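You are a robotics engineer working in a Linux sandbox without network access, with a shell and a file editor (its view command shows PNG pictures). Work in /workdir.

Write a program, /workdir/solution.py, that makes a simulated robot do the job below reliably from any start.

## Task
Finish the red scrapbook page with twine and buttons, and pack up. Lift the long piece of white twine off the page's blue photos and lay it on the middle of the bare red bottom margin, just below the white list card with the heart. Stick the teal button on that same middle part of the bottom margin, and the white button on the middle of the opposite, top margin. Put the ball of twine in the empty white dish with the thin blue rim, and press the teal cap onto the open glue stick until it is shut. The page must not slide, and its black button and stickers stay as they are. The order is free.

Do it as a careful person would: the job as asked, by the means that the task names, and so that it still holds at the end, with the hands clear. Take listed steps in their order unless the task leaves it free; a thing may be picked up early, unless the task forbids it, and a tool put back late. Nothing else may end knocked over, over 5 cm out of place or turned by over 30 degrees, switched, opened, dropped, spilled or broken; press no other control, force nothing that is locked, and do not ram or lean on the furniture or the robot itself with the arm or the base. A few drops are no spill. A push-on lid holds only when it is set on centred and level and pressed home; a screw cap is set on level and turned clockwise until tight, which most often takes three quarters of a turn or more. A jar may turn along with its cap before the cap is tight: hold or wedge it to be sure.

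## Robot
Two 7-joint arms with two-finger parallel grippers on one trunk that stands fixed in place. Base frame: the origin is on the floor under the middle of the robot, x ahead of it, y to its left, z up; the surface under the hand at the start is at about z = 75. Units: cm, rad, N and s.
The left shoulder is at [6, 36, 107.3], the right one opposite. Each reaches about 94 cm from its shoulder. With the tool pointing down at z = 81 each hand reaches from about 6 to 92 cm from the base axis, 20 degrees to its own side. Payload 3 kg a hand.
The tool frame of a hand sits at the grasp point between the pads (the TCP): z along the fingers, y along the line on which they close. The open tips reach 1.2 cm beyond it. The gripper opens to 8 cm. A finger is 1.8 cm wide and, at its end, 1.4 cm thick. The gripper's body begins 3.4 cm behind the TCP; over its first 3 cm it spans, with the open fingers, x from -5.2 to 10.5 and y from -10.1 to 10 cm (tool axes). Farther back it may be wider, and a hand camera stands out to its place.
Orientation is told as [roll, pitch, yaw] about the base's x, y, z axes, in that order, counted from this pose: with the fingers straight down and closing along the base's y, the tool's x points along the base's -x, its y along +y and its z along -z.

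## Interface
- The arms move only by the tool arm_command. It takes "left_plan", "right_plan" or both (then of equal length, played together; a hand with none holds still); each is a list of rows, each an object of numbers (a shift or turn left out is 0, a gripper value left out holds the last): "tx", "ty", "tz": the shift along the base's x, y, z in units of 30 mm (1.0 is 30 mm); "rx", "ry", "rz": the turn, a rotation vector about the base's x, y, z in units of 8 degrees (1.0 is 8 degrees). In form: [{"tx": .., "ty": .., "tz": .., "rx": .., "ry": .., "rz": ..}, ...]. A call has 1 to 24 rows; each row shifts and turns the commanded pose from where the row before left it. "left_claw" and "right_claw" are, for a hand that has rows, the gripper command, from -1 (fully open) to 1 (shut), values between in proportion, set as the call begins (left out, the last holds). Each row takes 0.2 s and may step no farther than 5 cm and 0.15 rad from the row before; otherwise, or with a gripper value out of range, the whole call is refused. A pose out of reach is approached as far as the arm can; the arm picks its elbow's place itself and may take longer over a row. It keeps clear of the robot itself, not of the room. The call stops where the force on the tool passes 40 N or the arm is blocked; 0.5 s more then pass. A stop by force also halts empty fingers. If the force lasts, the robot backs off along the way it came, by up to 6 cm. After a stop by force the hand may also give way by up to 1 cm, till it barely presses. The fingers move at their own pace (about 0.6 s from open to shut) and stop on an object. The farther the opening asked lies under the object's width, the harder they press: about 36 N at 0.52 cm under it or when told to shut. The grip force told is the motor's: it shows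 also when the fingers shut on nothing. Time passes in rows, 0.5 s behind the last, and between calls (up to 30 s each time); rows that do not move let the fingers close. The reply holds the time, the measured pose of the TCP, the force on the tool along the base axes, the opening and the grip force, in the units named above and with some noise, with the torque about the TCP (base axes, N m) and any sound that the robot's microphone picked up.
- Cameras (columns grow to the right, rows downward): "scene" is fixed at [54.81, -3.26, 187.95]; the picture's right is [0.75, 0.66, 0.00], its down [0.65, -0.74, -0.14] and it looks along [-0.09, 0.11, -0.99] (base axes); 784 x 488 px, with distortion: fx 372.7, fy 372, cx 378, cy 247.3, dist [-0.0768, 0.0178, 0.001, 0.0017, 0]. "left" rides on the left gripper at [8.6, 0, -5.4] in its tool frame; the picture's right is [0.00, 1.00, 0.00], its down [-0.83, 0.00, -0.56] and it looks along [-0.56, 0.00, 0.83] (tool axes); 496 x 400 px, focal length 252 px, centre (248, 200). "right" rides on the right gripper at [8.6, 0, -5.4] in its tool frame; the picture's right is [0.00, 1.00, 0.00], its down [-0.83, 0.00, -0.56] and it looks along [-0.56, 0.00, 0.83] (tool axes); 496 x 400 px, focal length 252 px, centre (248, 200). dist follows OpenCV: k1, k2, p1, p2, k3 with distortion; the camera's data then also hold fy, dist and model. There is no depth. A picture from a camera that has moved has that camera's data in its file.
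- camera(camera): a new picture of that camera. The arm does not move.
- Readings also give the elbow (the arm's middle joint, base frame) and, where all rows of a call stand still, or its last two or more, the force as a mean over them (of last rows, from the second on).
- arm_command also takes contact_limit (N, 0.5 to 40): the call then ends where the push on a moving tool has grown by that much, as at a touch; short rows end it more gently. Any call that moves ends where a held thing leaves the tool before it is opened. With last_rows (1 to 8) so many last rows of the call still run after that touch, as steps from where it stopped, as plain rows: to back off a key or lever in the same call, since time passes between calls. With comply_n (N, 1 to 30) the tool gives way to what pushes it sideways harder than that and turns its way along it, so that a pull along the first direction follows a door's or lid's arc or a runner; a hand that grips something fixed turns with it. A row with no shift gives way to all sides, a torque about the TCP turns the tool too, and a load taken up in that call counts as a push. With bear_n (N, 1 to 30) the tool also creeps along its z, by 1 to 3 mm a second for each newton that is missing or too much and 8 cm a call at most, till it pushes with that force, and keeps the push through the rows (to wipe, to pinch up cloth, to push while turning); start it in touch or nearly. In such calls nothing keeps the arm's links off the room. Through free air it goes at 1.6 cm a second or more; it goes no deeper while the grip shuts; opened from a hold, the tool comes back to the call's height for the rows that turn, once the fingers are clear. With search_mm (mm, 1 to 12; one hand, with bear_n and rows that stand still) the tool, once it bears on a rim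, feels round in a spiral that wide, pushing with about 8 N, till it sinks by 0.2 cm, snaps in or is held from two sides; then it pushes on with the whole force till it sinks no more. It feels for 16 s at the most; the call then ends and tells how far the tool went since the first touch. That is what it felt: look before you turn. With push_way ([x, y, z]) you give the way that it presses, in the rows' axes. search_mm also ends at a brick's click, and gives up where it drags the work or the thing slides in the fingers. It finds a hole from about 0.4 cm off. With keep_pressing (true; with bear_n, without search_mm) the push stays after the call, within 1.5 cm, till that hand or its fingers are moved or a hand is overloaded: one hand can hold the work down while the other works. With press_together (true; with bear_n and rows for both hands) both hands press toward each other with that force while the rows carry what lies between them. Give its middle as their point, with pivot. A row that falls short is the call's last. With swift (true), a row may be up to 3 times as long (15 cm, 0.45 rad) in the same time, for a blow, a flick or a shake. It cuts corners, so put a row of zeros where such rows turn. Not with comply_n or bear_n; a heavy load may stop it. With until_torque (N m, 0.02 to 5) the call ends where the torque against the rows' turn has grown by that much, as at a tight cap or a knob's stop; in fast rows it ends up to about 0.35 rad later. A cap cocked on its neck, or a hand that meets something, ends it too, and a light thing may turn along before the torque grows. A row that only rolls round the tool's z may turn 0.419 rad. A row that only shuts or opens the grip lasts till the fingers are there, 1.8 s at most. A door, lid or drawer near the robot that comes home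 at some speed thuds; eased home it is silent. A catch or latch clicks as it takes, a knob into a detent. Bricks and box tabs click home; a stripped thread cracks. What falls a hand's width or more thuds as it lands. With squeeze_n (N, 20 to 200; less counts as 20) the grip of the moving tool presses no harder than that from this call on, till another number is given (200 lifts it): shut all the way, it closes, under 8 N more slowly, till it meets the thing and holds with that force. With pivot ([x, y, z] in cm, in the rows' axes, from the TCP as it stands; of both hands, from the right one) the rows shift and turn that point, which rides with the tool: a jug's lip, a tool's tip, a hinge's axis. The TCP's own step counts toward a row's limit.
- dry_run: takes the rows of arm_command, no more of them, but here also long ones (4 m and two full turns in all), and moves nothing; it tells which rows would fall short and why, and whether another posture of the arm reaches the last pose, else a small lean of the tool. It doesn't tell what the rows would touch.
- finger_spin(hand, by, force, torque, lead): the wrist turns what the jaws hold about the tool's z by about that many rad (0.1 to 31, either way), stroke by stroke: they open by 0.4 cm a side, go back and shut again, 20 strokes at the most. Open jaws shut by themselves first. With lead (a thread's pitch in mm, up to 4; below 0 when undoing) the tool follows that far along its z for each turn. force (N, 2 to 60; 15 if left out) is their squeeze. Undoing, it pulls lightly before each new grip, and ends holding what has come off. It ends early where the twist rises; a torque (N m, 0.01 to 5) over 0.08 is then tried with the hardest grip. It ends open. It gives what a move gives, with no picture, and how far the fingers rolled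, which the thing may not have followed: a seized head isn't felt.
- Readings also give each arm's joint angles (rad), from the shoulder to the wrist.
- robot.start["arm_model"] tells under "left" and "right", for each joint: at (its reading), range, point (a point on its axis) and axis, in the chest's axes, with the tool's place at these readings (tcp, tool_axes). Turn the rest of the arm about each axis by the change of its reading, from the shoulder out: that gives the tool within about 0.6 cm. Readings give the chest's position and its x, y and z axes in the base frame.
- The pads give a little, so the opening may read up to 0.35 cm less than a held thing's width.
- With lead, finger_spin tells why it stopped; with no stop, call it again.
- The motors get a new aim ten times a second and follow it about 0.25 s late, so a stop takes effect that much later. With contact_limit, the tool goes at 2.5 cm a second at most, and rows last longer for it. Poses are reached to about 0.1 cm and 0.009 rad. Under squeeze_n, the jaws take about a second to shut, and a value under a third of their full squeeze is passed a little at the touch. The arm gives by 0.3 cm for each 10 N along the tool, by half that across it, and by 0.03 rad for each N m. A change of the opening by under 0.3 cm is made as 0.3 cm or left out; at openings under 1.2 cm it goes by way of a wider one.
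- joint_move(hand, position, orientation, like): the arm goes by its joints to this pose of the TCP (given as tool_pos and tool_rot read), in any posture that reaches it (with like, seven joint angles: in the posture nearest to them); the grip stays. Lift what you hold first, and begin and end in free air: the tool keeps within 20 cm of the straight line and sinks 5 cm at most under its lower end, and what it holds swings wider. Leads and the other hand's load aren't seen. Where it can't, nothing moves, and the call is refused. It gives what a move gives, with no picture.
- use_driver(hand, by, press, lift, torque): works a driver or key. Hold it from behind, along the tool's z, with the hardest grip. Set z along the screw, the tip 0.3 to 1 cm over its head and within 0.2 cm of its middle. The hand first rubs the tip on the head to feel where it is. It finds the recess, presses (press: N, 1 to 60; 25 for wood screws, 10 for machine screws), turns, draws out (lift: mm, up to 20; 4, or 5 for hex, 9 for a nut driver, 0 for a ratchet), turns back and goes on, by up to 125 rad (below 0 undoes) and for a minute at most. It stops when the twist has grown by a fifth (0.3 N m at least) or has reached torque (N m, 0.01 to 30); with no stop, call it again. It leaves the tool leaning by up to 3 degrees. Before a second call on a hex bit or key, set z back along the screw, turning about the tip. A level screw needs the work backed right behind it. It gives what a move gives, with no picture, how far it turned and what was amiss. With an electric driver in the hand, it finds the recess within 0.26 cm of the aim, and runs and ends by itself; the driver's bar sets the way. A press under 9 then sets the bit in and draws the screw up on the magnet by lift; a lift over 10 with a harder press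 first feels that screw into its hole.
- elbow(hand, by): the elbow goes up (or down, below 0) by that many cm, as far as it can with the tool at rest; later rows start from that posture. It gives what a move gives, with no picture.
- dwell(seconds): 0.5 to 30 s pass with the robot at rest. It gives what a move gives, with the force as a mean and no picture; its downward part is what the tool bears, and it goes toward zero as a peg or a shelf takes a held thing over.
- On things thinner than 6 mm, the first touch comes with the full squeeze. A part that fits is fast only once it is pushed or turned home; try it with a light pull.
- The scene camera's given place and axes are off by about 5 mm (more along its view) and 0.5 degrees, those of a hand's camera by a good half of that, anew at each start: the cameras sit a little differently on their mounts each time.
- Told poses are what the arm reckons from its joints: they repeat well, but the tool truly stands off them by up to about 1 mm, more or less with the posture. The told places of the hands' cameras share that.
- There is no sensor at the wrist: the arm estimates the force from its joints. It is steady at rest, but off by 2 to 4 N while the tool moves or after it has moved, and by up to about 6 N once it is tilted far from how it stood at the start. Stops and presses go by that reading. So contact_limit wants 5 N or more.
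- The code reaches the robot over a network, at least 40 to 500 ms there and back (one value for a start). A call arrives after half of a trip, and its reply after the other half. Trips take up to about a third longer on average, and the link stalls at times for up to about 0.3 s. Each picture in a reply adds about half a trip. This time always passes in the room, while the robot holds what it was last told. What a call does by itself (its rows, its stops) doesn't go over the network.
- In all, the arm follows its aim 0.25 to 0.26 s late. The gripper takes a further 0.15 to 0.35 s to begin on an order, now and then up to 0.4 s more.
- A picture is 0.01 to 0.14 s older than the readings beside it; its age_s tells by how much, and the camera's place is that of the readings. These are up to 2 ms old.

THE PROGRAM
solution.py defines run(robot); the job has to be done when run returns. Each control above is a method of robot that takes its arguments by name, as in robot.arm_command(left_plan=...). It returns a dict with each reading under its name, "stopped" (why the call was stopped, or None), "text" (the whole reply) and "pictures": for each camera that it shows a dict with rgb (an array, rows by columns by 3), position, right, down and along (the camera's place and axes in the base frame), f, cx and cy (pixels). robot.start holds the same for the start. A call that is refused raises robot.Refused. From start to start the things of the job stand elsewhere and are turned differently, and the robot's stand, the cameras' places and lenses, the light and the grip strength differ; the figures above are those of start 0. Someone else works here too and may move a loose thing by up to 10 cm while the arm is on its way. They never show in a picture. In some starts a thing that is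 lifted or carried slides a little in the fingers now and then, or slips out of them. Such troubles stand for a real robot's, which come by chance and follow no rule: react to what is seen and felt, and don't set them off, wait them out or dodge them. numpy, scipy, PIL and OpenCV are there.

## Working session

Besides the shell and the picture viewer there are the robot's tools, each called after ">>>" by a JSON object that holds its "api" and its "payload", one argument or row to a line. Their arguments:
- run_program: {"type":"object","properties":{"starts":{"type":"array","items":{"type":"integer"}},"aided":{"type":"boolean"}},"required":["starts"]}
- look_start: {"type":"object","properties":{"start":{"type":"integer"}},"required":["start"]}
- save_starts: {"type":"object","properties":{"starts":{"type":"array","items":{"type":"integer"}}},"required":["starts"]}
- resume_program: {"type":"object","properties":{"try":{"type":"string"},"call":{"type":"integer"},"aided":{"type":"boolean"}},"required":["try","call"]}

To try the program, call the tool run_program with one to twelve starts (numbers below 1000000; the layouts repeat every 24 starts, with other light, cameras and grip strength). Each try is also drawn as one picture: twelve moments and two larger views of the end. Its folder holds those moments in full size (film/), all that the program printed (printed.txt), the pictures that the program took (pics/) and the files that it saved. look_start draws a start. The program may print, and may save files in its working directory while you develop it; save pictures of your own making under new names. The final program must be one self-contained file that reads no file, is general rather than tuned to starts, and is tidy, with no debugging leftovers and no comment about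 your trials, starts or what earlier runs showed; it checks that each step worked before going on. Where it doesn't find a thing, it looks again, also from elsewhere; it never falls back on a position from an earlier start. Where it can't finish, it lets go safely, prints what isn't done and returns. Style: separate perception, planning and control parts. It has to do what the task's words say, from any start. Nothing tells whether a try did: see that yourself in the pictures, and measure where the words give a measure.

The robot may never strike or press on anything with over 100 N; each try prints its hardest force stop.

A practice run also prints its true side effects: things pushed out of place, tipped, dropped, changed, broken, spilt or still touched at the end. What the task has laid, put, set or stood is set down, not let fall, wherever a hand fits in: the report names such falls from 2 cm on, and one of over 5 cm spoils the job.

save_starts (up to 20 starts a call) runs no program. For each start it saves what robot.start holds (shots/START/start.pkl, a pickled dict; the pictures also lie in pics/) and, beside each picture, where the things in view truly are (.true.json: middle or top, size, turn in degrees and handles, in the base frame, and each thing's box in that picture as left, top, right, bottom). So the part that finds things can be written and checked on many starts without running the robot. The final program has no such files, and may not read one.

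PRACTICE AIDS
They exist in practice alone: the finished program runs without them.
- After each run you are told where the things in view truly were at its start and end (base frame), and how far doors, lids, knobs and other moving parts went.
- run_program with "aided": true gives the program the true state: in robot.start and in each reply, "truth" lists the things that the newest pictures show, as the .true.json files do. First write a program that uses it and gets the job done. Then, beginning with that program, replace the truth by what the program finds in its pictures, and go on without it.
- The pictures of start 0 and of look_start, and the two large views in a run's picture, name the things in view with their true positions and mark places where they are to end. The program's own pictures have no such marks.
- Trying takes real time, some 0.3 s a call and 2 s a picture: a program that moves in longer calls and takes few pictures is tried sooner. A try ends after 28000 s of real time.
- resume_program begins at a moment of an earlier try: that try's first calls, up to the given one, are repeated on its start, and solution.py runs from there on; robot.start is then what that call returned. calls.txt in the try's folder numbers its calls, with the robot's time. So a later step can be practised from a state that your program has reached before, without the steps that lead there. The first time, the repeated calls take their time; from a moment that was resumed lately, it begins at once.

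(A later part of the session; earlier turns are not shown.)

>>> {"api": "run_program", "payload": {
  "starts": [140,141,142,143,144,145,146,147,148,149,150,151]
}}

```text
start 140: the program ran to its end; ended at 483 s after 201 calls; force stops 0; side effects: none; picture: runs/027_start140/film.png
truly, at the start (base frame, cm): long piece of twine middle [67.8, -8.1, 75.5]; page bottom margin top [56.8, 0.4, 75.0], turned -95.0 degrees; self-adhesive button middle [38.0, -2.6, 75.3], turned -36.0 degrees; page top margin top [82.5, -5.4, 75.0], turned -95.0 degrees; self-adhesive button middle [28.5, 5.5, 75.3], turned 173.0 degrees; ball of twine middle [27.9, 20.2, 78.3], turned -99.0 degrees; bead dish middle [44.1, 28.7, 76.2], turned -49.0 degrees; glue stick middle [31.1, -25.3, 79.1], turned 23.0 degrees; glue stick cap middle [42.0, -29.0, 76.7], turned -90.0 degrees; film strip paper middle [59.3, 28.9, 75.0], its own corners [[56.6, 29.8, 75.0], [57.7, 26.6, 75.0], [62.0, 28.1, 75.0], [61.0, 31.3, 75.0]], 100% lying open; paper camera middle [59.3, 31.2, 75.2], its own corners [[57.5, 33.4, 75.2], [56.4, 30.8, 75.2], [61.1, 28.9, 75.2], [62.2, 31.5, 75.3]], 100% lying open; paper clock face middle [59.5, 31.6, 75.1], its own corners [[58.1, 32.9, 75.1], [58.1, 30.1, 75.1], [61.0, 30.2, 75.2], [61.0, 33.1, 75.2]], 100% lying open; paper pennant middle [59.6, 31.7, 75.2], its own corners [[58.3, 31.7, 75.2], [58.3, 31.5, 75.2], [61.4, 30.5, 75.3], [60.4, 33.1, 75.2]], 100% lying open; black paper offcut middle [56.6, 33.6, 75.0], its own corners [[52.5, 34.2, 75.0], [55.8, 30.1, 75.0], [60.4, 32.5, 75.0], [57.6, 37.7, 75.0]], 100% lying open; paper film frame middle [63.2, 30.6, 75.3], its own corners [[61.7, 31.1, 75.2], [62.1, 29.4, 75.2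], [64.6, 30.1, 75.3], [64.2, 31.9, 75.3]], 100% lying open; small paper flag middle [57.4, 34.3, 75.2], its own corners [[57.0, 34.0, 75.2], [57.0, 33.9, 75.2], [57.8, 33.6, 75.2], [57.7, 35.7, 75.2]], 100% lying open
truly, at the end (base frame, cm): long piece of twine middle [57.3, 1.6, 75.1]; page bottom margin top [56.8, 0.4, 75.0], turned -95.0 degrees; self-adhesive button middle [82.5, -5.6, 75.3], turned 120.0 degrees; page top margin top [82.5, -5.5, 75.0], turned -95.0 degrees; self-adhesive button middle [57.6, -1.6, 75.3], turned -150.0 degrees; ball of twine middle [44.1, 28.7, 79.1], turned -76.0 degrees; bead dish middle [44.1, 28.7, 76.2], turned -49.0 degrees; glue stick middle [31.1, -25.3, 79.1], turned 22.0 degrees; glue stick cap middle [31.1, -25.3, 83.0], turned -78.0 degrees; card strip middle [58.0, -61.5, 75.0], turned -93.0 degrees; paper label middle [56.9, 35.8, 75.2], its own corners [[56.9, 37.2, 75.2], [56.4, 34.5, 75.2], [56.9, 34.3, 75.2], [57.4, 37.1, 75.2]], 100% lying open; starry paper card middle [58.8, 37.6, 75.1], its own corners [[56.7, 41.1, 75.1], [56.3, 33.6, 75.1], [61.0, 34.1, 75.2], [61.2, 41.6, 75.2]], 100% lying open; white tape roll middle [59.5, 36.8, 75.7], turned -90.0 degrees; black paper offcut middle [56.6, 33.6, 75.0], its own corners [[52.5, 34.2, 75.0], [55.8, 30.1, 75.0], [60.4, 32.5, 75.0], [57.6, 37.7, 75.0]], 100% lying open; small paper flag middle [57.4, 34.3, 75.2], its own corners [[57.0, 34.0, 75.2], [57.0, 33.9, 75.2], [57.8, 33.6, 75.2], [57.7, 35.7, 75.2]], 100% lying open; paper ticket middle [59.5, 36.9, 75.2], its own corners [[57.6, 37.7, 75.2], [59.5, 34.7, 75.2], [61.4, 36.0, 75.3], [59.4, 39.0, 75.2]], 100% lying open
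truly, parts that move: punch lever turns from -14 (shut) to 0 (open) degrees: -14 at the start, -14 to -14 on the way, -14 at the end; punch ram slides from -1 (shut) to 14 (open) mm: 12.2 at the start, 12.2 to 12.2 on the way, 12.2 at the end
To stick on the teal button: the fingers shut to 0.0 cm, not on the teal button.
All done.

start 141: the program ran to its end; ended at 370 s after 181 calls; force stops 0; side effects: none; picture: runs/027_start141/film.png
truly, at the start (base frame, cm): long piece of twine middle [67.8, -8.1, 75.5]; page bottom margin top [56.8, 0.4, 75.0], turned -95.0 degrees; self-adhesive button middle [33.5, -14.8, 75.3], turned 159.0 degrees; page top margin top [82.5, -5.4, 75.0], turned -95.0 degrees; self-adhesive button middle [28.5, 6.1, 75.3], turned -30.0 degrees; ball of twine middle [30.1, 29.4, 78.3], turned -130.0 degrees; bead dish middle [34.6, 45.5, 76.2], turned -32.0 degrees; glue stick middle [29.1, -24.9, 79.1], turned 170.0 degrees; glue stick cap middle [42.0, -29.0, 76.7], turned -90.0 degrees; film strip paper middle [59.3, 28.9, 75.0], its own corners [[56.6, 29.8, 75.0], [57.7, 26.6, 75.0], [62.0, 28.1, 75.0], [61.0, 31.3, 75.0]], 100% lying open; paper camera middle [59.3, 31.2, 75.2], its own corners [[57.5, 33.4, 75.2], [56.4, 30.8, 75.2], [61.1, 28.9, 75.2], [62.2, 31.5, 75.3]], 100% lying open; paper pennant middle [59.6, 31.7, 75.2], its own corners [[58.3, 31.7, 75.2], [58.3, 31.5, 75.2], [61.4, 30.5, 75.3], [60.4, 33.1, 75.2]], 100% lying open; paper film frame middle [63.2, 30.6, 75.3], its own corners [[61.7, 31.1, 75.2], [62.1, 29.4, 75.2], [64.6, 30.1, 75.3], [64.2, 31.9, 75.3]], 100% lying open; paper clock face middle [59.5, 31.6, 75.1], its own corners [[58.1, 32.9, 75.1], [58.1, 30.1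, 75.1], [61.0, 30.2, 75.2], [61.0, 33.1, 75.2]], 100% lying open; round paper tag middle [62.7, 32.9, 75.3], its own corners [[60.8, 34.8, 75.2], [60.7, 30.8, 75.3], [64.7, 31.0, 75.4], [64.7, 35.1, 75.3]], 100% lying open; brown tape roll middle [68.7, 23.6, 75.3], turned -90.0 degrees
truly, at the end (base frame, cm): long piece of twine middle [57.4, 1.3, 75.1]; page bottom margin top [56.8, 0.5, 75.0], turned -95.0 degrees; self-adhesive button middle [82.6, -5.4, 75.3], turned -36.0 degrees; page top margin top [82.5, -5.3, 75.0], turned -95.0 degrees; self-adhesive button middle [55.8, 2.4, 75.3], turned -99.0 degrees; ball of twine middle [35.6, 53.1, 79.1], turned -84.0 degrees; bead dish middle [35.5, 53.1, 76.2], turned -36.0 degrees; glue stick middle [29.0, -24.9, 79.1], turned 170.0 degrees; glue stick cap middle [29.0, -24.9, 83.0], turned -76.0 degrees; card strip middle [58.0, -61.5, 75.0], turned -93.0 degrees; paper label middle [56.9, 35.8, 75.2], its own corners [[56.9, 37.2, 75.2], [56.4, 34.5, 75.2], [56.9, 34.3, 75.2], [57.4, 37.1, 75.2]], 100% lying open; starry paper card middle [58.8, 37.6, 75.1], its own corners [[56.7, 41.1, 75.1], [56.3, 33.6, 75.1], [61.0, 34.1, 75.2], [61.2, 41.6, 75.2]], 100% lying open; white tape roll middle [59.5, 36.8, 75.7], turned -90.0 degrees; black paper offcut middle [56.6, 33.6, 75.0], its own corners [[52.5, 34.2, 75.0], [55.8, 30.1, 75.0], [60.4, 32.5, 75.0], [57.6, 37.7, 75.0]], 100% lying open; paper ticket middle [59.5, 36.9, 75.2], its own corners [[57.6, 37.7, 75.2], [59.5, 34.7, 75.2], [61.4, 36.0, 75.3], [59.4, 39.0, 75.2]], 100% lying open; seat ticket middle [59.2, 36.1, 75.2], its own corners [[58.0, 38.3, 75.2], [58.6, 33.6, 75.2], [60.2, 33.9, 75.2], [60.1, 38.6, 75.2]], 100% lying open
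truly, parts that move: press crank turns from 0 (shut) to 360 (open) degrees: 0 at the start, 0 to 0 on the way, 0 at the end
All done.

start 142: the program ran to its end; ended at 421 s after 178 calls; force stops 0; side effects: none; picture: runs/027_start142/film.png
truly, at the start (base frame, cm): long piece of twine middle [67.8, -3.1, 75.5]; page bottom margin top [56.8, 5.4, 75.0], turned -95.0 degrees; self-adhesive button middle [31.1, 0.2, 75.3], turned -52.0 degrees; page top margin top [82.5, -0.4, 75.0], turned -95.0 degrees; self-adhesive button middle [24.7, 3.9, 75.3], turned -146.0 degrees; ball of twine middle [43.2, 28.9, 78.3], turned -155.0 degrees; bead dish middle [28.4, 19.5, 76.2], turned 0.0 degrees; glue stick middle [28.5, -20.9, 79.1], turned -1.0 degrees; glue stick cap middle [42.0, -24.0, 76.7], turned -90.0 degrees; film strip paper middle [59.3, 33.9, 75.0], its own corners [[56.6, 34.8, 75.0], [57.7, 31.6, 75.0], [62.0, 33.1, 75.0], [61.0, 36.3, 75.0]], 100% lying open; self-adhesive button middle [67.0, -28.5, 75.3], turned -90.0 degrees; paper camera middle [59.3, 36.2, 75.2], its own corners [[57.5, 38.4, 75.2], [56.4, 35.8, 75.2], [61.1, 33.9, 75.2], [62.2, 36.5, 75.3]], 100% lying open; brown tape roll middle [68.7, 28.6, 75.3], turned -90.0 degrees; paper clock face middle [59.5, 36.6, 75.1], its own corners [[58.1, 37.9, 75.1], [58.1, 35.1, 75.1], [61.0, 35.2, 75.2], [61.0, 38.1, 75.2]], 100% lying open; paper pennant middle [59.6, 36.7, 75.2], its own corners [[58.3, 36.7, 75.2], [58.3, 36.5, 75.2], [61.4, 35.5, 75.3], [60.4, 38.1, 75.2]], 100% lying open; paper film frame middle [63.2, 35.6, 75.3], its own corners [[61.7, 36.1, 75.2], [62.1, 34.4, 75.2], [64.6, 35.1, 75.3], [64.2, 36.9, 75.3]], 100% lying open
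truly, at the end (base frame, cm): long piece of twine middle [56.7, 6.0, 75.1]; page bottom margin top [56.9, 5.5, 75.0], turned -95.0 degrees; self-adhesive button middle [82.5, -0.4, 75.3], turned 98.0 degrees; page top margin top [82.6, -0.3, 75.0], turned -95.0 degrees; self-adhesive button middle [57.1, 2.7, 75.3], turned -90.0 degrees; ball of twine middle [28.6, 19.5, 79.1], turned 180.0 degrees; bead dish middle [28.4, 19.5, 76.2], turned 0.0 degrees; glue stick middle [28.4, -20.9, 79.1], turned -1.0 degrees; paper label middle [56.9, 40.8, 75.2], its own corners [[56.9, 42.2, 75.2], [56.4, 39.5, 75.2], [56.9, 39.3, 75.2], [57.4, 42.1, 75.2]], 100% lying open; card strip middle [58.0, -56.5, 75.0], turned -93.0 degrees; glue stick cap middle [28.4, -20.9, 83.0], turned -72.0 degrees; black paper offcut middle [56.6, 38.6, 75.0], its own corners [[52.5, 39.2, 75.0], [55.8, 35.1, 75.0], [60.4, 37.5, 75.0], [57.6, 42.7, 75.0]], 100% lying open; starry paper card middle [58.8, 42.6, 75.1], its own corners [[56.7, 46.1, 75.1], [56.3, 38.6, 75.1], [61.0, 39.1, 75.2], [61.2, 46.6, 75.2]], 100% lying open; white tape roll middle [59.5, 41.8, 75.7], turned -90.0 degrees; paper ticket middle [59.5, 41.9, 75.2], its own corners [[57.6, 42.7, 75.2], [59.6, 39.7, 75.2], [61.4, 41.0, 75.3], [59.4, 44.0, 75.2]], 100% lying open; seat ticket middle [59.2, 41.1, 75.2], its own corners [[58.0, 43.3, 75.2], [58.6, 38.6, 75.2], [60.2, 38.9, 75.2], [60.1, 43.6, 75.2]], 100% lying open
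truly, parts that move: press crank turns from 0 (shut) to 360 (open) degrees: 0 at the start, 0 to 0 on the way, 0 at the end; punch ram slides from -1 (shut) to 14 (open) mm: 12.2 at the start, 12.2 to 12.2 on the way, 12.2 at the end
All done.

start 143: the program ran to its end; ended at 384 s after 178 calls; force stops 0; side effects: none; picture: runs/027_start143/film.png
truly, at the start (base frame, cm): long piece of twine middle [67.8, -3.1, 75.5]; page bottom margin top [56.8, 5.4, 75.0], turned -95.0 degrees; self-adhesive button middle [45.2, -15.0, 75.3], turned -48.0 degrees; page top margin top [82.5, -0.4, 75.0], turned -95.0 degrees; self-adhesive button middle [26.2, -8.6, 75.3], turned -170.0 degrees; ball of twine middle [34.7, 15.6, 78.3], turned -123.0 degrees; bead dish middle [37.5, 48.0, 76.2], turned 90.0 degrees; glue stick middle [38.7, -17.9, 79.1], turned -61.0 degrees; glue stick cap middle [42.0, -24.0, 76.7], turned -90.0 degrees; self-adhesive button middle [67.0, -28.5, 75.3], turned -90.0 degrees; self-adhesive button middle [67.5, -33.5, 75.3], turned -65.0 degrees; ticket booth sticker middle [68.3, -8.1, 75.6], turned -90.0 degrees; card middle [76.0, -33.0, 75.0], turned -86.0 degrees; scrapbook page middle [69.6, 3.0, 75.2], turned -95.0 degrees; heart sticker middle [65.3, 5.0, 75.2], turned -90.0 degrees; self-adhesive button middle [62.1, 7.5, 75.4], turned -70.0 degrees
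truly, at the end (base frame, cm): long piece of twine middle [56.5, 6.4, 75.1]; page bottom margin top [56.9, 5.4, 75.0], turned -95.0 degrees; self-adhesive button middle [82.5, -0.4, 75.3], turned 84.0 degrees; page top margin top [82.6, -0.4, 75.0], turned -95.0 degrees; self-adhesive button middle [57.2, 3.5, 75.3], turned -107.0 degrees; ball of twine middle [37.5, 48.0, 79.1], turned -67.0 degrees; bead dish middle [37.5, 48.0, 76.2], turned 90.0 degrees; glue stick middle [38.7, -17.9, 79.1], turned -61.0 degrees; paper label middle [56.9, 40.8, 75.2], its own corners [[56.9, 42.2, 75.2], [56.4, 39.5, 75.2], [56.9, 39.3, 75.2], [57.4, 42.1, 75.2]], 100% lying open; card strip middle [58.0, -56.5, 75.0], turned -93.0 degrees; black paper offcut middle [56.6, 38.6, 75.0], its own corners [[52.5, 39.2, 75.0], [55.8, 35.1, 75.0], [60.4, 37.5, 75.0], [57.6, 42.7, 75.0]], 100% lying open; starry paper card middle [58.8, 42.6, 75.1], its own corners [[56.7, 46.1, 75.1], [56.3, 38.6, 75.1], [61.0, 39.1, 75.2], [61.2, 46.6, 75.2]], 100% lying open; white tape roll middle [59.5, 41.8, 75.7], turned -90.0 degrees; paper ticket middle [59.5, 41.9, 75.2], its own corners [[57.6, 42.7, 75.2], [59.6, 39.7, 75.2], [61.4, 41.0, 75.3], [59.4, 44.0, 75.2]], 100% lying open; seat ticket middle [59.2, 41.1, 75.2], its own corners [[58.0, 43.3, 75.2], [58.6, 38.6, 75.2], [60.2, 38.9, 75.2], [60.1, 43.6, 75.2]], 100% lying open; glue stick cap middle [38.7, -17.9, 83.0], turned -49.0 degrees
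truly, parts that move: punch lever turns from -14 (shut) to 0 (open) degrees: -14 at the start, -14 to -14 on the way, -14 at the end; punch ram slides from -1 (shut) to 14 (open) mm: 12.2 at the start, 12.2 to 12.2 on the way, 12.2 at the end
All done.

start 144: the program ran to its end; ended at 361 s after 170 calls; force stops 0; side effects: none; picture: runs/027_start144/film.png
truly, at the start (base frame, cm): long piece of twine middle [67.8, -3.1, 75.5]; page bottom margin top [56.8, 5.4, 75.0], turned -95.0 degrees; self-adhesive button middle [47.9, -3.6, 75.3], turned -9.0 degrees; page top margin top [82.5, -0.4, 75.0], turned -95.0 degrees; self-adhesive button middle [40.6, 12.3, 75.3], turned 81.0 degrees; ball of twine middle [43.7, 24.4, 78.3], turned 23.0 degrees; bead dish middle [40.9, 46.6, 76.2], turned -70.0 degrees; glue stick middle [37.7, -15.9, 79.1], turned -59.0 degrees; film strip paper middle [59.3, 33.9, 75.0], its own corners [[56.6, 34.8, 75.0], [57.7, 31.6, 75.0], [62.0, 33.1, 75.0], [61.0, 36.3, 75.0]], 100% lying open; black paper offcut middle [56.6, 38.6, 75.0], its own corners [[52.5, 39.2, 75.0], [55.8, 35.1, 75.0], [60.4, 37.5, 75.0], [57.6, 42.7, 75.0]], 100% lying open; paper camera middle [59.3, 36.2, 75.2], its own corners [[57.5, 38.4, 75.2], [56.4, 35.8, 75.2], [61.1, 33.9, 75.2], [62.2, 36.5, 75.3]], 100% lying open; paper clock face middle [59.5, 36.6, 75.1], its own corners [[58.1, 37.9, 75.1], [58.1, 35.1, 75.1], [61.0, 35.2, 75.2], [61.0, 38.1, 75.2]], 100% lying open; paper pennant middle [59.6, 36.7, 75.2], its own corners [[58.3, 36.7, 75.2], [58.3, 36.5, 75.2], [61.4, 35.5, 75.3], [60.4, 38.1, 75.2]], 100% lying open; paper label middle [56.9, 40.8, 75.2], its own corners [[56.9, 42.2, 75.2], [56.4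, 39.5, 75.2], [56.9, 39.3, 75.2], [57.4, 42.1, 75.2]], 100% lying open; paper word strip middle [56.0, 41.4, 75.1], its own corners [[55.8, 42.8, 75.1], [55.7, 40.0, 75.1], [56.2, 39.9, 75.1], [56.3, 42.8, 75.1]], 100% lying open; white tape roll middle [59.5, 41.8, 75.7], turned -90.0 degrees
truly, at the end (base frame, cm): long piece of twine middle [57.0, 6.2, 75.1]; page bottom margin top [56.8, 5.5, 75.0], turned -95.0 degrees; self-adhesive button middle [82.5, -0.7, 75.3], turned 158.0 degrees; page top margin top [82.5, -0.4, 75.0], turned -95.0 degrees; self-adhesive button middle [57.4, 4.6, 75.3], turned 20.0 degrees; ball of twine middle [41.1, 46.6, 79.1], turned 56.0 degrees; bead dish middle [40.9, 46.6, 76.2], turned -70.0 degrees; glue stick middle [37.7, -15.9, 79.1], turned -59.0 degrees; paper word strip middle [56.0, 41.4, 75.1], its own corners [[55.8, 42.8, 75.1], [55.7, 40.0, 75.1], [56.2, 39.9, 75.1], [56.3, 42.8, 75.1]], 100% lying open; paper label middle [56.9, 40.8, 75.2], its own corners [[56.9, 42.2, 75.2], [56.4, 39.5, 75.2], [56.9, 39.3, 75.2], [57.4, 42.1, 75.2]], 100% lying open; card strip middle [58.0, -56.5, 75.0], turned -93.0 degrees; black paper offcut middle [56.6, 38.6, 75.0], its own corners [[52.5, 39.2, 75.0], [55.8, 35.1, 75.0], [60.4, 37.5, 75.0], [57.6, 42.7, 75.0]], 100% lying open; starry paper card middle [58.8, 42.6, 75.1], its own corners [[56.7, 46.1, 75.1], [56.3, 38.6, 75.1], [61.0, 39.1, 75.2], [61.2, 46.6, 75.2]], 100% lying open; white tape roll middle [59.5, 41.8, 75.7], turned -90.0 degrees; paper ticket middle [59.5, 41.9, 75.2], its own corners [[57.6, 42.7, 75.2], [59.6, 39.7, 75.2], [61.4, 41.0, 75.3], [59.4, 44.0, 75.2]], 100% lying open; seat ticket middle [59.2, 41.1, 75.2], its own corners [[58.0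, 43.3, 75.2], [58.6, 38.6, 75.2], [60.2, 38.9, 75.2], [60.1, 43.6, 75.2]], 100% lying open
All done.

start 145: the program ran to its end; ended at 416 s after 190 calls; force stops 0; side effects: none; picture: runs/027_start145/film.png
truly, at the start (base frame, cm): long piece of twine middle [72.8, -18.1, 75.5]; page bottom margin top [61.8, -9.6, 75.0], turned -95.0 degrees; self-adhesive button middle [51.8, -29.2, 75.3], turned -123.0 degrees; page top margin top [87.5, -15.4, 75.0], turned -95.0 degrees; self-adhesive button middle [40.5, -1.6, 75.3], turned 165.0 degrees; ball of twine middle [47.7, 20.2, 78.3], turned 153.0 degrees; bead dish middle [44.1, 42.9, 76.2], turned 176.0 degrees; glue stick middle [38.2, -34.8, 79.1], turned -122.0 degrees; glue stick cap middle [47.0, -39.0, 76.7], turned -90.0 degrees; film strip paper middle [64.3, 18.9, 75.0], its own corners [[61.6, 19.8, 75.0], [62.7, 16.6, 75.0], [67.0, 18.1, 75.0], [66.0, 21.3, 75.0]], 100% lying open; paper camera middle [64.3, 21.2, 75.2], its own corners [[62.5, 23.4, 75.2], [61.4, 20.8, 75.2], [66.1, 18.9, 75.2], [67.2, 21.5, 75.3]], 100% lying open; black paper offcut middle [61.6, 23.6, 75.0], its own corners [[57.5, 24.2, 75.0], [60.8, 20.1, 75.0], [65.4, 22.5, 75.0], [62.6, 27.7, 75.0]], 100% lying open; paper clock face middle [64.5, 21.6, 75.1], its own corners [[63.1, 22.9, 75.1], [63.1, 20.1, 75.1], [66.0, 20.2, 75.2], [66.0, 23.1, 75.2]], 100% lying open; self-adhesive button middle [67.1, -7.5, 75.4], turned -70.0 degrees; paper label middle [61.9, 25.8, 75.2], its own corners [[61.9, 27.2, 75.2], [61.4, 24.5, 75.2], [61.9, 24.3, 75.2], [62.4, 27.1, 75.2]], 100% lying open; short piece of twine middle [69.1, -6.3, 75.3]
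truly, at the end (base frame, cm): long piece of twine middle [61.8, -9.2, 75.1]; page bottom margin top [61.7, -9.5, 75.0], turned -96.0 degrees; self-adhesive button middle [87.5, -15.6, 75.3], turned 61.0 degrees; page top margin top [87.4, -15.4, 75.0], turned -96.0 degrees; self-adhesive button middle [62.2, -12.6, 75.3], turned -159.0 degrees; ball of twine middle [44.1, 43.0, 79.1], turned -176.0 degrees; bead dish middle [44.1, 42.9, 76.2], turned 176.0 degrees; glue stick middle [38.3, -34.7, 79.1], turned -122.0 degrees; glue stick cap middle [38.3, -34.7, 83.0], turned -99.0 degrees; blank photo paper middle [63.0, 56.5, 75.0], turned -84.0 degrees; desk cleaner bottle trigger middle [70.9, 74.0, 93.0], turned to -0.0 degrees (shut 0.0, open 20.0); sponge middle [59.5, 72.5, 76.4]
truly, parts that move: desk cleaner bottle trigger turns from 0 (shut) to 20 (open) degrees: -0 at the start, -0 to -0 on the way, -0 at the end
All done.

start 146: the program ran to its end; ended at 385 s after 177 calls; force stops 0; side effects: none; picture: runs/027_start146/film.png
truly, at the start (base frame, cm): long piece of twine middle [67.8, -3.1, 75.5]; page bottom margin top [56.8, 5.4, 75.0], turned -95.0 degrees; self-adhesive button middle [44.4, -1.7, 75.3], turned 169.0 degrees; page top margin top [82.5, -0.4, 75.0], turned -95.0 degrees; self-adhesive button middle [30.7, 19.9, 75.3], turned -40.0 degrees; ball of twine middle [27.7, 33.1, 78.3], turned 144.0 degrees; bead dish middle [42.3, 24.2, 76.2], turned -158.0 degrees; glue stick middle [30.8, -16.6, 79.1], turned -4.0 degrees; film strip paper middle [59.3, 33.9, 75.0], its own corners [[56.6, 34.8, 75.0], [57.7, 31.6, 75.0], [62.0, 33.1, 75.0], [61.0, 36.3, 75.0]], 100% lying open; paper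 camera middle [59.3, 36.2, 75.2], its own corners [[57.5, 38.4, 75.2], [56.4, 35.8, 75.2], [61.1, 33.9, 75.2], [62.2, 36.5, 75.3]], 100% lying open; black paper offcut middle [56.6, 38.6, 75.0], its own corners [[52.5, 39.2, 75.0], [55.8, 35.1, 75.0], [60.4, 37.5, 75.0], [57.6, 42.7, 75.0]], 100% lying open; paper clock face middle [59.5, 36.6, 75.1], its own corners [[58.1, 37.9, 75.1], [58.1, 35.1, 75.1], [61.0, 35.2, 75.2], [61.0, 38.1, 75.2]], 100% lying open; glue stick cap middle [42.0, -24.0, 76.7], turned -90.0 degrees; paper pennant middle [59.6, 36.7, 75.2], its own corners [[58.3, 36.7, 75.2], [58.3, 36.5, 75.2], [61.4, 35.5, 75.3], [60.4, 38.1, 75.2]], 100% lying open; paper label middle [56.9, 40.8, 75.2], its own corners [[56.9, 42.2, 75.2], [56.4, 39.5, 75.2], [56.9, 39.3, 75.2], [57.4, 42.1, 75.2]], 100% lying open; paper film frame middle [63.2, 35.6, 75.3], its own corners [[61.7, 36.1, 75.2], [62.1, 34.4, 75.2], [64.6, 35.1, 75.3], [64.2, 36.9, 75.3]], 100% lying open
truly, at the end (base frame, cm): long piece of twine middle [57.1, 5.3, 75.1]; page bottom margin top [56.9, 5.5, 75.0], turned -95.0 degrees; self-adhesive button middle [82.5, -0.4, 75.3], turned -28.0 degrees; page top margin top [82.6, -0.3, 75.0], turned -95.0 degrees; self-adhesive button middle [57.7, 1.8, 75.5], turned -101.0 degrees; ball of twine middle [42.4, 24.1, 79.1], turned 134.0 degrees; bead dish middle [42.3, 24.2, 76.2], turned -158.0 degrees; paper word strip middle [56.0, 41.4, 75.1], its own corners [[55.8, 42.8, 75.1], [55.7, 40.0, 75.1], [56.2, 39.9, 75.1], [56.3, 42.8, 75.1]], 100% lying open; paper label middle [56.9, 40.8, 75.2], its own corners [[56.9, 42.2, 75.2], [56.4, 39.5, 75.2], [56.9, 39.3, 75.2], [57.4, 42.1, 75.2]], 100% lying open; card strip middle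 [58.0, -56.5, 75.0], turned -93.0 degrees; black paper offcut middle [56.6, 38.6, 75.0], its own corners [[52.5, 39.2, 75.0], [55.8, 35.1, 75.0], [60.4, 37.5, 75.0], [57.6, 42.7, 75.0]], 100% lying open; starry paper card middle [58.8, 42.6, 75.1], its own corners [[56.7, 46.1, 75.1], [56.3, 38.6, 75.1], [61.0, 39.1, 75.2], [61.2, 46.6, 75.2]], 100% lying open; small paper flag middle [57.4, 39.3, 75.2], its own corners [[57.0, 39.0, 75.2], [57.0, 38.9, 75.2], [57.8, 38.6, 75.2], [57.7, 40.7, 75.2]], 100% lying open; white tape roll middle [59.5, 41.8, 75.7], turned -90.0 degrees; paper ticket middle [59.5, 41.9, 75.2], its own corners [[57.6, 42.7, 75.2], [59.6, 39.7, 75.2], [61.4, 41.0, 75.3], [59.4, 44.0, 75.2]], 100% lying open; seat ticket middle [59.2, 41.1, 75.2], its own corners [[58.0, 43.3, 75.2], [58.6, 38.6, 75.2], [60.2, 38.9, 75.2], [60.1, 43.6, 75.2]], 100% lying open
All done.

start 147: the program ran to its end; ended at 426 s after 190 calls; force stops 0; side effects: none; picture: runs/027_start147/film.png
truly, at the start (base frame, cm): long piece of twine middle [67.8, -3.1, 75.5]; page bottom margin top [56.8, 5.4, 75.0], turned -95.0 degrees; self-adhesive button middle [45.2, 5.5, 75.3], turned 134.0 degrees; page top margin top [82.5, -0.4, 75.0], turned -95.0 degrees; self-adhesive button middle [40.0, 8.0, 75.3], turned -90.0 degrees; ball of twine middle [41.1, 29.1, 78.3], turned -41.0 degrees; bead dish middle [26.7, 16.8, 76.2], turned 85.0 degrees; glue stick middle [45.2, -14.7, 79.1], turned -53.0 degrees; brown tape roll middle [68.7, 28.6, 75.3], turned -90.0 degrees; paper film frame middle [63.2, 35.6, 75.3], its own corners [[61.7, 36.1, 75.2], [62.1, 34.4, 75.2], [64.6, 35.1, 75.3], [64.2, 36.9, 75.3]], 100% lying open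; glue stick cap middle [42.0, -24.0, 76.7], turned -90.0 degrees; film strip paper middle [59.3, 33.9, 75.0], its own corners [[56.6, 34.8, 75.0], [57.7, 31.6, 75.0], [62.0, 33.1, 75.0], [61.0, 36.3, 75.0]], 100% lying open; paper camera middle [59.3, 36.2, 75.2], its own corners [[57.5, 38.4, 75.2], [56.4, 35.8, 75.2], [61.1, 33.9, 75.2], [62.2, 36.5, 75.3]], 100% lying open; paper pennant middle [59.6, 36.7, 75.2], its own corners [[58.3, 36.7, 75.2], [58.3, 36.5, 75.2], [61.4, 35.5, 75.3], [60.4, 38.1, 75.2]], 100% lying open; self-adhesive button middle [67.0, -28.5, 75.3], turned -90.0 degrees; round paper tag middle [62.7, 37.9, 75.3], its own corners [[60.8, 39.8, 75.2], [60.7, 35.8, 75.3], [64.7, 36.0, 75.4], [64.7, 40.1, 75.3]], 100% lying open
truly, at the end (base frame, cm): long piece of twine middle [56.7, 6.3, 75.1]; page bottom margin top [57.0, 5.6, 75.0], turned -95.0 degrees; self-adhesive button middle [82.7, -0.4, 75.3], turned -71.0 degrees; page top margin top [82.7, -0.2, 75.0], turned -95.0 degrees; self-adhesive button middle [56.9, 2.5, 75.3], turned -105.0 degrees; ball of twine middle [26.8, 16.8, 79.1], turned -73.0 degrees; bead dish middle [26.7, 16.8, 76.2], turned 85.0 degrees; glue stick middle [45.2, -14.7, 79.1], turned -53.0 degrees; paper word strip middle [56.0, 41.4, 75.1], its own corners [[55.8, 42.8, 75.1], [55.7, 40.0, 75.1], [56.2, 39.9, 75.1], [56.3, 42.8, 75.1]], 100% lying open; paper label middle [56.9, 40.8, 75.2], its own corners [[56.9, 42.2, 75.2], [56.4, 39.5, 75.2], [56.9, 39.3, 75.2], [57.4, 42.1, 75.2]], 100% lying open; card strip middle [58.0, -56.5, 75.0], turned -93.0 degrees; black paper offcut middle [56.6, 38.6, 75.0], its own corners [[52.5, 39.2, 75.0], [55.8, 35.1, 75.0], [60.4, 37.5, 75.0], [57.6, 42.7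, 75.0]], 100% lying open; starry paper card middle [58.8, 42.6, 75.1], its own corners [[56.7, 46.1, 75.1], [56.3, 38.6, 75.1], [61.0, 39.1, 75.2], [61.2, 46.6, 75.2]], 100% lying open; white tape roll middle [59.5, 41.8, 75.7], turned -90.0 degrees; paper ticket middle [59.5, 41.9, 75.2], its own corners [[57.6, 42.7, 75.2], [59.6, 39.7, 75.2], [61.4, 41.0, 75.3], [59.4, 44.0, 75.2]], 100% lying open; seat ticket middle [59.2, 41.1, 75.2], its own corners [[58.0, 43.3, 75.2], [58.6, 38.6, 75.2], [60.2, 38.9, 75.2], [60.1, 43.6, 75.2]], 100% lying open
To shut the glue stick: the right hand was stopped in row 7 (right hand): the held thing left the tool; the commanded pose is now the measured one.
All done.

start 148: the program ran to its end; ended at 352 s after 172 calls; force stops 0; side effects: none; picture: runs/027_start148/film.png
truly, at the start (base frame, cm): long piece of twine middle [67.8, -3.1, 75.5]; page bottom margin top [56.8, 5.4, 75.0], turned -95.0 degrees; self-adhesive button middle [47.5, -4.8, 75.3], turned -95.0 degrees; page top margin top [82.5, -0.4, 75.0], turned -95.0 degrees; self-adhesive button middle [36.3, 11.3, 75.3], turned 114.0 degrees; ball of twine middle [35.3, 23.5, 78.3], turned -88.0 degrees; bead dish middle [43.6, 51.4, 76.2], turned 109.0 degrees; glue stick middle [33.6, -18.9, 79.1], turned -55.0 degrees; self-adhesive button middle [67.0, -28.5, 75.3], turned -90.0 degrees; ticket booth sticker middle [68.3, -8.1, 75.6], turned -90.0 degrees; film strip paper middle [59.3, 33.9, 75.0], its own corners [[56.6, 34.8, 75.0], [57.7, 31.6, 75.0], [62.0, 33.1, 75.0], [61.0, 36.3, 75.0]], 100% lying open; paper camera middle [59.3, 36.2, 75.2], its own corners [[57.5, 38.4, 75.2], [56.4, 35.8, 75.2], [61.1, 33.9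, 75.2], [62.2, 36.5, 75.3]], 100% lying open; self-adhesive button middle [67.5, -33.5, 75.3], turned -65.0 degrees; paper clock face middle [59.5, 36.6, 75.1], its own corners [[58.1, 37.9, 75.1], [58.1, 35.1, 75.1], [61.0, 35.2, 75.2], [61.0, 38.1, 75.2]], 100% lying open; paper pennant middle [59.6, 36.7, 75.2], its own corners [[58.3, 36.7, 75.2], [58.3, 36.5, 75.2], [61.4, 35.5, 75.3], [60.4, 38.1, 75.2]], 100% lying open; black paper offcut middle [56.6, 38.6, 75.0], its own corners [[52.5, 39.2, 75.0], [55.8, 35.1, 75.0], [60.4, 37.5, 75.0], [57.6, 42.7, 75.0]], 100% lying open
truly, at the end (base frame, cm): long piece of twine middle [57.0, 6.7, 75.1]; page bottom margin top [56.8, 5.5, 75.0], turned -95.0 degrees; self-adhesive button middle [82.6, -0.5, 75.3], turned 73.0 degrees; page top margin top [82.5, -0.3, 75.0], turned -95.0 degrees; self-adhesive button middle [57.3, 2.9, 75.3], turned 49.0 degrees; ball of twine middle [43.8, 51.4, 79.1], turned -43.0 degrees; bead dish middle [43.6, 51.4, 76.2], turned 109.0 degrees; glue stick middle [33.5, -18.8, 79.1], turned -55.0 degrees; paper word strip middle [56.0, 41.4, 75.1], its own corners [[55.8, 42.8, 75.1], [55.7, 40.0, 75.1], [56.2, 39.9, 75.1], [56.3, 42.8, 75.1]], 100% lying open; paper label middle [56.9, 40.8, 75.2], its own corners [[56.9, 42.2, 75.2], [56.4, 39.5, 75.2], [56.9, 39.3, 75.2], [57.4, 42.1, 75.2]], 100% lying open; card strip middle [58.0, -56.5, 75.0], turned -93.0 degrees; black paper offcut middle [56.6, 38.6, 75.0], its own corners [[52.5, 39.2, 75.0], [55.8, 35.1, 75.0], [60.4, 37.5, 75.0], [57.6, 42.7, 75.0]], 100% lying open; starry paper card middle [58.8, 42.6, 75.1], its own corners [[56.7, 46.1, 75.1], [56.3, 38.6, 75.1], [61.0, 39.1, 75.2], [61.2, 46.6, 75.2]], 100%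 lying open; small paper flag middle [57.4, 39.3, 75.2], its own corners [[57.0, 39.0, 75.2], [57.0, 38.9, 75.2], [57.8, 38.6, 75.2], [57.7, 40.7, 75.2]], 100% lying open; white tape roll middle [59.5, 41.8, 75.7], turned -90.0 degrees; glue stick cap middle [33.5, -18.8, 83.0], turned -76.0 degrees
All done.

start 149: the program ran to its end; ended at 406 s after 172 calls; force stops 0; side effects: none; picture: runs/027_start149/film.png
truly, at the start (base frame, cm): long piece of twine middle [67.8, -3.1, 75.5]; page bottom margin top [56.8, 5.4, 75.0], turned -95.0 degrees; self-adhesive button middle [47.5, -20.2, 75.3], turned 172.0 degrees; page top margin top [82.5, -0.4, 75.0], turned -95.0 degrees; self-adhesive button middle [33.9, 16.7, 75.3], turned -69.0 degrees; ball of twine middle [26.8, 5.1, 78.3], turned -146.0 degrees; bead dish middle [38.7, 46.1, 76.2], turned -39.0 degrees; glue stick middle [33.7, -16.8, 79.1], turned 33.0 degrees; brown tape roll middle [68.7, 28.6, 75.3], turned -90.0 degrees; film strip paper middle [59.3, 33.9, 75.0], its own corners [[56.6, 34.8, 75.0], [57.7, 31.6, 75.0], [62.0, 33.1, 75.0], [61.0, 36.3, 75.0]], 100% lying open; short piece of twine middle [64.1, 8.7, 75.3]; self-adhesive button middle [62.1, 7.5, 75.4], turned -70.0 degrees; paper film frame middle [63.2, 35.6, 75.3], its own corners [[61.7, 36.1, 75.2], [62.1, 34.4, 75.2], [64.6, 35.1, 75.3], [64.2, 36.9, 75.3]], 100% lying open; paper camera middle [59.3, 36.2, 75.2], its own corners [[57.5, 38.4, 75.2], [56.4, 35.8, 75.2], [61.1, 33.9, 75.2], [62.2, 36.5, 75.3]], 100% lying open; paper pennant middle [59.6, 36.7, 75.2], its own corners [[58.3, 36.7, 75.2], [58.3, 36.5, 75.2], [61.4, 35.5, 75.3], [60.4, 38.1, 75.2]], 100% lying open; paper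 clock face middle [59.5, 36.6, 75.1], its own corners [[58.1, 37.9, 75.1], [58.1, 35.1, 75.1], [61.0, 35.2, 75.2], [61.0, 38.1, 75.2]], 100% lying open
truly, at the end (base frame, cm): long piece of twine middle [56.7, 6.4, 75.1]; page bottom margin top [56.8, 5.6, 75.0], turned -95.0 degrees; self-adhesive button middle [82.6, -0.5, 75.3], turned -5.0 degrees; page top margin top [82.6, -0.2, 75.0], turned -95.0 degrees; self-adhesive button middle [56.7, 2.8, 75.3], turned -138.0 degrees; ball of twine middle [38.6, 46.3, 79.1], turned -71.0 degrees; bead dish middle [38.7, 46.1, 76.2], turned -39.0 degrees; glue stick middle [33.8, -16.7, 79.1], turned 33.0 degrees; paper word strip middle [56.0, 41.4, 75.1], its own corners [[55.8, 42.8, 75.1], [55.7, 40.0, 75.1], [56.2, 39.9, 75.1], [56.3, 42.8, 75.1]], 100% lying open; paper label middle [56.9, 40.8, 75.2], its own corners [[56.9, 42.2, 75.2], [56.4, 39.5, 75.2], [56.9, 39.3, 75.2], [57.4, 42.1, 75.2]], 100% lying open; card strip middle [58.0, -56.5, 75.0], turned -93.0 degrees; black paper offcut middle [56.6, 38.6, 75.0], its own corners [[52.5, 39.2, 75.0], [55.8, 35.1, 75.0], [60.4, 37.5, 75.0], [57.6, 42.7, 75.0]], 100% lying open; small paper flag middle [57.4, 39.3, 75.2], its own corners [[57.0, 39.0, 75.2], [57.0, 38.9, 75.2], [57.8, 38.6, 75.2], [57.7, 40.7, 75.2]], 100% lying open; starry paper card middle [58.8, 42.6, 75.1], its own corners [[56.7, 46.1, 75.1], [56.3, 38.6, 75.1], [61.0, 39.1, 75.2], [61.2, 46.6, 75.2]], 100% lying open; white tape roll middle [59.5, 41.8, 75.7], turned -90.0 degrees; paper ticket middle [59.5, 41.9, 75.2], its own corners [[57.6, 42.7, 75.2], [59.6, 39.7, 75.2], [61.4, 41.0, 75.3], [59.4, 44.0, 75.2]], 100% lying open
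truly, parts that move: punch lever turns from -14 (shut) to 0 (open) degrees: -14 at the start, -14 to -14 on the way, -14 at the end
All done.

start 150: the program ran to its end; ended at 383 s after 174 calls; force stops 0; side effects: none; picture: runs/027_start150/film.png
truly, at the start (base frame, cm): long piece of twine middle [67.8, -3.1, 75.5]; page bottom margin top [56.8, 5.4, 75.0], turned -95.0 degrees; self-adhesive button middle [46.4, 3.8, 75.3], turned -143.0 degrees; page top margin top [82.5, -0.4, 75.0], turned -95.0 degrees; self-adhesive button middle [41.3, 10.5, 75.3], turned -101.0 degrees; ball of twine middle [46.2, 38.4, 78.3], turned 71.0 degrees; bead dish middle [33.5, 53.7, 76.2], turned -157.0 degrees; glue stick middle [35.6, -16.3, 79.1], turned 0.0 degrees; film strip paper middle [59.3, 33.9, 75.0], its own corners [[56.6, 34.8, 75.0], [57.7, 31.6, 75.0], [62.0, 33.1, 75.0], [61.0, 36.3, 75.0]], 100% lying open; paper camera middle [59.3, 36.2, 75.2], its own corners [[57.5, 38.4, 75.2], [56.4, 35.8, 75.2], [61.1, 33.9, 75.2], [62.2, 36.5, 75.3]], 100% lying open; paper pennant middle [59.6, 36.7, 75.2], its own corners [[58.3, 36.7, 75.2], [58.3, 36.5, 75.2], [61.4, 35.5, 75.3], [60.4, 38.1, 75.2]], 100% lying open; black paper offcut middle [56.6, 38.6, 75.0], its own corners [[52.5, 39.2, 75.0], [55.8, 35.1, 75.0], [60.4, 37.5, 75.0], [57.6, 42.7, 75.0]], 100% lying open; paper film frame middle [63.2, 35.6, 75.3], its own corners [[61.7, 36.1, 75.2], [62.1, 34.4, 75.2], [64.6, 35.1, 75.3], [64.2, 36.9, 75.3]], 100% lying open; brown tape roll middle [68.7, 28.6, 75.3], turned -90.0 degrees; round paper tag middle [62.7, 37.9, 75.3], its own corners [[60.8, 39.8, 75.2], [60.7, 35.8, 75.3], [64.7, 36.0, 75.4], [64.7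, 40.1, 75.3]], 100% lying open; paper label middle [56.9, 40.8, 75.2], its own corners [[56.9, 42.2, 75.2], [56.4, 39.5, 75.2], [56.9, 39.3, 75.2], [57.4, 42.1, 75.2]], 100% lying open
truly, at the end (base frame, cm): long piece of twine middle [57.2, 6.7, 75.1]; page bottom margin top [57.0, 5.5, 75.0], turned -95.0 degrees; self-adhesive button middle [82.7, -0.5, 75.3], turned 18.0 degrees; page top margin top [82.7, -0.2, 75.0], turned -95.0 degrees; self-adhesive button middle [57.5, 5.1, 75.3], turned -161.0 degrees; ball of twine middle [33.4, 53.8, 79.1], turned 101.0 degrees; bead dish middle [33.5, 53.7, 76.2], turned -157.0 degrees; glue stick middle [35.7, -16.3, 79.1], turned 0.0 degrees; paper word strip middle [56.0, 41.4, 75.1], its own corners [[55.8, 42.8, 75.1], [55.7, 40.0, 75.1], [56.2, 39.9, 75.1], [56.3, 42.8, 75.1]], 100% lying open; paper label middle [56.9, 40.8, 75.2], its own corners [[56.9, 42.2, 75.2], [56.4, 39.5, 75.2], [56.9, 39.3, 75.2], [57.4, 42.1, 75.2]], 100% lying open; card strip middle [58.0, -56.5, 75.0], turned -93.0 degrees; black paper offcut middle [56.6, 38.6, 75.0], its own corners [[52.5, 39.2, 75.0], [55.8, 35.1, 75.0], [60.4, 37.5, 75.0], [57.6, 42.7, 75.0]], 100% lying open; starry paper card middle [58.8, 42.6, 75.1], its own corners [[56.7, 46.1, 75.1], [56.3, 38.6, 75.1], [61.0, 39.1, 75.2], [61.2, 46.6, 75.2]], 100% lying open; white tape roll middle [59.5, 41.8, 75.7], turned -90.0 degrees; paper ticket middle [59.5, 41.9, 75.2], its own corners [[57.6, 42.7, 75.2], [59.6, 39.7, 75.2], [61.4, 41.0, 75.3], [59.4, 44.0, 75.2]], 100% lying open; seat ticket middle [59.2, 41.1, 75.2], its own corners [[58.0, 43.3, 75.2], [58.6, 38.6, 75.2], [60.2, 38.9, 75.2], [60.1, 43.6, 75.2]], 100% lying open
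All done.

start 151: the program ran to its end; ended at 393 s after 176 calls; force stops 0; side effects: none; picture: runs/027_start151/film.png
truly, at the start (base frame, cm): long piece of twine middle [67.8, -3.1, 75.5]; page bottom margin top [56.8, 5.4, 75.0], turned -95.0 degrees; self-adhesive button middle [43.4, -2.7, 75.3], turned -130.0 degrees; page top margin top [82.5, -0.4, 75.0], turned -95.0 degrees; self-adhesive button middle [26.4, -0.5, 75.3], turned -175.0 degrees; ball of twine middle [31.1, 9.4, 78.3], turned -116.0 degrees; bead dish middle [33.5, 41.1, 76.2], turned 156.0 degrees; glue stick middle [45.4, -14.9, 79.1], turned -49.0 degrees; self-adhesive button middle [62.1, 7.5, 75.4], turned -70.0 degrees; glue stick cap middle [42.0, -24.0, 76.7], turned -90.0 degrees; short piece of twine middle [64.1, 8.7, 75.3]; heart sticker middle [65.3, 5.0, 75.2], turned -90.0 degrees; film strip paper middle [59.3, 33.9, 75.0], its own corners [[56.6, 34.8, 75.0], [57.7, 31.6, 75.0], [62.0, 33.1, 75.0], [61.0, 36.3, 75.0]], 100% lying open; paper camera middle [59.3, 36.2, 75.2], its own corners [[57.5, 38.4, 75.2], [56.4, 35.8, 75.2], [61.1, 33.9, 75.2], [62.2, 36.5, 75.3]], 100% lying open; brown tape roll middle [68.7, 28.6, 75.3], turned -90.0 degrees; paper pennant middle [59.6, 36.7, 75.2], its own corners [[58.3, 36.7, 75.2], [58.3, 36.5, 75.2], [61.4, 35.5, 75.3], [60.4, 38.1, 75.2]], 100% lying open
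truly, at the end (base frame, cm): long piece of twine middle [57.1, 6.3, 75.1]; page bottom margin top [56.9, 5.4, 75.0], turned -95.0 degrees; self-adhesive button middle [82.6, -0.4, 75.3], turned 33.0 degrees; page top margin top [82.6, -0.4, 75.0], turned -95.0 degrees; self-adhesive button middle [57.3, 4.8, 75.3], turned -116.0 degrees; ball of twine middle [33.6, 41.1, 79.1], turned -60.0 degrees; bead dish middle [33.5, 41.1, 76.2], turned 156.0 degrees; glue stick middle [45.5, -14.9, 79.1], turned -49.0 degrees; paper word strip middle [56.0, 41.4, 75.1], its own corners [[55.8, 42.8, 75.1], [55.7, 40.0, 75.1], [56.2, 39.9, 75.1], [56.3, 42.8, 75.1]], 100% lying open; paper label middle [56.9, 40.8, 75.2], its own corners [[56.9, 42.2, 75.2], [56.4, 39.5, 75.2], [56.9, 39.3, 75.2], [57.4, 42.1, 75.2]], 100% lying open; card strip middle [58.0, -56.5, 75.0], turned -93.0 degrees; black paper offcut middle [56.6, 38.6, 75.0], its own corners [[52.5, 39.2, 75.0], [55.8, 35.1, 75.0], [60.4, 37.5, 75.0], [57.6, 42.7, 75.0]], 100% lying open; starry paper card middle [58.8, 42.6, 75.1], its own corners [[56.7, 46.1, 75.1], [56.3, 38.6, 75.1], [61.0, 39.1, 75.2], [61.2, 46.6, 75.2]], 100% lying open; white tape roll middle [59.5, 41.8, 75.7], turned -90.0 degrees; paper ticket middle [59.5, 41.9, 75.2], its own corners [[57.6, 42.7, 75.2], [59.6, 39.7, 75.2], [61.4, 41.0, 75.3], [59.4, 44.0, 75.2]], 100% lying open; seat ticket middle [59.2, 41.1, 75.2], its own corners [[58.0, 43.3, 75.2], [58.6, 38.6, 75.2], [60.2, 38.9, 75.2], [60.1, 43.6, 75.2]], 100% lying open
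truly, parts that move: punch lever turns from -14 (shut) to 0 (open) degrees: -14 at the start, -14 to -14 on the way, -14 at the end; punch ram slides from -1 (shut) to 14 (open) mm: 12.2 at the start, 12.2 to 12.2 on the way, 12.2 at the end
All done.
```

```bash
cd /workdir && ls runs/027_start146 runs/027_start146/pics | head -80; cat dev_upic.py; tail -60 runs/027_start146/calls.txt | cut -c1-170
```

```text
runs/027_start146:
calls.txt
film
film.png
pics
printed.txt
solution.py

runs/027_start146/pics:
000_left.json
000_left.png
000_right.json
000_right.png
000_scene.json
000_scene.png
006_left.json
006_left.png
009_left.json
009_left.png
011_left.json
011_left.png
014_left.json
014_left.png
016_left.json
016_left.png
021_right.json
021_right.png
024_right.json
024_right.png
027_right.json
027_right.png
029_right.json
029_right.png
032_right.json
032_right.png
036_left.json
036_left.png
041_left.json
041_left.png
043_left.json
043_left.png
050_left.json
050_left.png
060_left.json
060_left.png
064_right.json
064_right.png
069_right.json
069_right.png
071_right.json
071_right.png
078_right.json
078_right.png
080_right.json
080_right.png
099_right.json
099_right.png
101_right.json
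101_right.png
105_right.json
105_right.png
108_right.json
108_right.png
125_right.json
125_right.png
128_right.json
128_right.png
132_right.json
132_right.png
134_right.json
134_right.png
151_right.json
151_right.png
160_right.json
160_right.png
164_right.json
164_right.png
166_right.json
166_right.png
182_right.json
"""Views of an unaided run without log (offset taken as 0)."""
import glob,os,cv2,numpy as np,built as B
from dev_pic import picfiles,loadpic
class URun:
    def __init__(s,d):
        s.d='runs/'+d.replace('_','_start'); s.files=picfiles(s.d); s.side=[f[:-4].split('_')[-1] for f in s.files]; s.cam={}
        s.calls=[int(l.split()[0]) for l in open(s.d+'/calls.txt') if l.split()[-1]=='camera']
        for side in set(s.side):
            s.cam[side]=B.HandCamera(np.zeros(3)); s.cam[side].calibrate([loadpic(f) for f,x in zip(s.files,s.side) if x==side][:5])
    def view(s,i,w=8.0): return B.View(loadpic(s.files[i]),s.cam[s.side[i]],w)
def sheet(r,idx,n=4,z=0.8,out='view/a.png'):
    T=[]
    for i in idx:
        t=cv2.resize(cv2.imread(r.files[i]),None,fx=z,fy=z); cv2.putText(t,f'{i} c{r.calls[i]}',(3,14),0,0.5,(0,255,0),1); T.append(t)
    T+=[T[0]*0]*(-len(T)%n); cv2.imwrite(out,np.vstack([np.hstack(T[k:k+n]) for k in range(0,len(T),n)]))
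if __name__=='__main__':
    import sys; sheet(URun(sys.argv[1]),[int(a) for a in sys.argv[2:]])
118 261.8 s arm_command
119 264.4 s arm_command
120 265.7 s arm_command
121 267.0 s arm_command
122 267.1 s camera
123 268.5 s arm_command
124 271.3 s arm_command
125 274.6 s arm_command
126 276.9 s arm_command
127 279.2 s arm_command
128 280.4 s arm_command
129 281.7 s arm_command
130 281.8 s camera
131 286.2 s arm_command
132 286.4 s dry_run
133 287.6 s arm_command
134 287.8 s camera
135 289.2 s arm_command
136 289.3 s camera
137 292.7 s arm_command
138 297.1 s arm_command
139 298.3 s arm_command
140 300.0 s arm_command
141 302.1 s arm_command
142 307.4 s arm_command
143 309.0 s arm_command
144 314.5 s arm_command
145 317.1 s arm_command
146 318.1 s arm_command
147 320.8 s arm_command
148 322.0 s arm_command
149 323.1 s arm_command
150 323.3 s camera
151 325.1 s arm_command
152 328.0 s arm_command
153 332.3 s arm_command
154 334.5 s arm_command
155 336.8 s arm_command
156 338.3 s arm_command
157 339.7 s arm_command
158 339.9 s camera
159 341.3 s arm_command
160 342.1 s arm_command
161 342.3 s camera
162 347.9 s arm_command
163 350.3 s arm_command
164 351.6 s arm_command
165 351.8 s camera
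166 354.7 s arm_command
167 356.0 s arm_command
168 356.1 s camera
169 363.2 s arm_command
170 363.4 s camera
171 367.3 s arm_command
172 370.7 s arm_command
173 370.9 s camera
174 374.4 s arm_command
175 379.4 s arm_command
176 379.6 s camera
177 384.8 s arm_command
```

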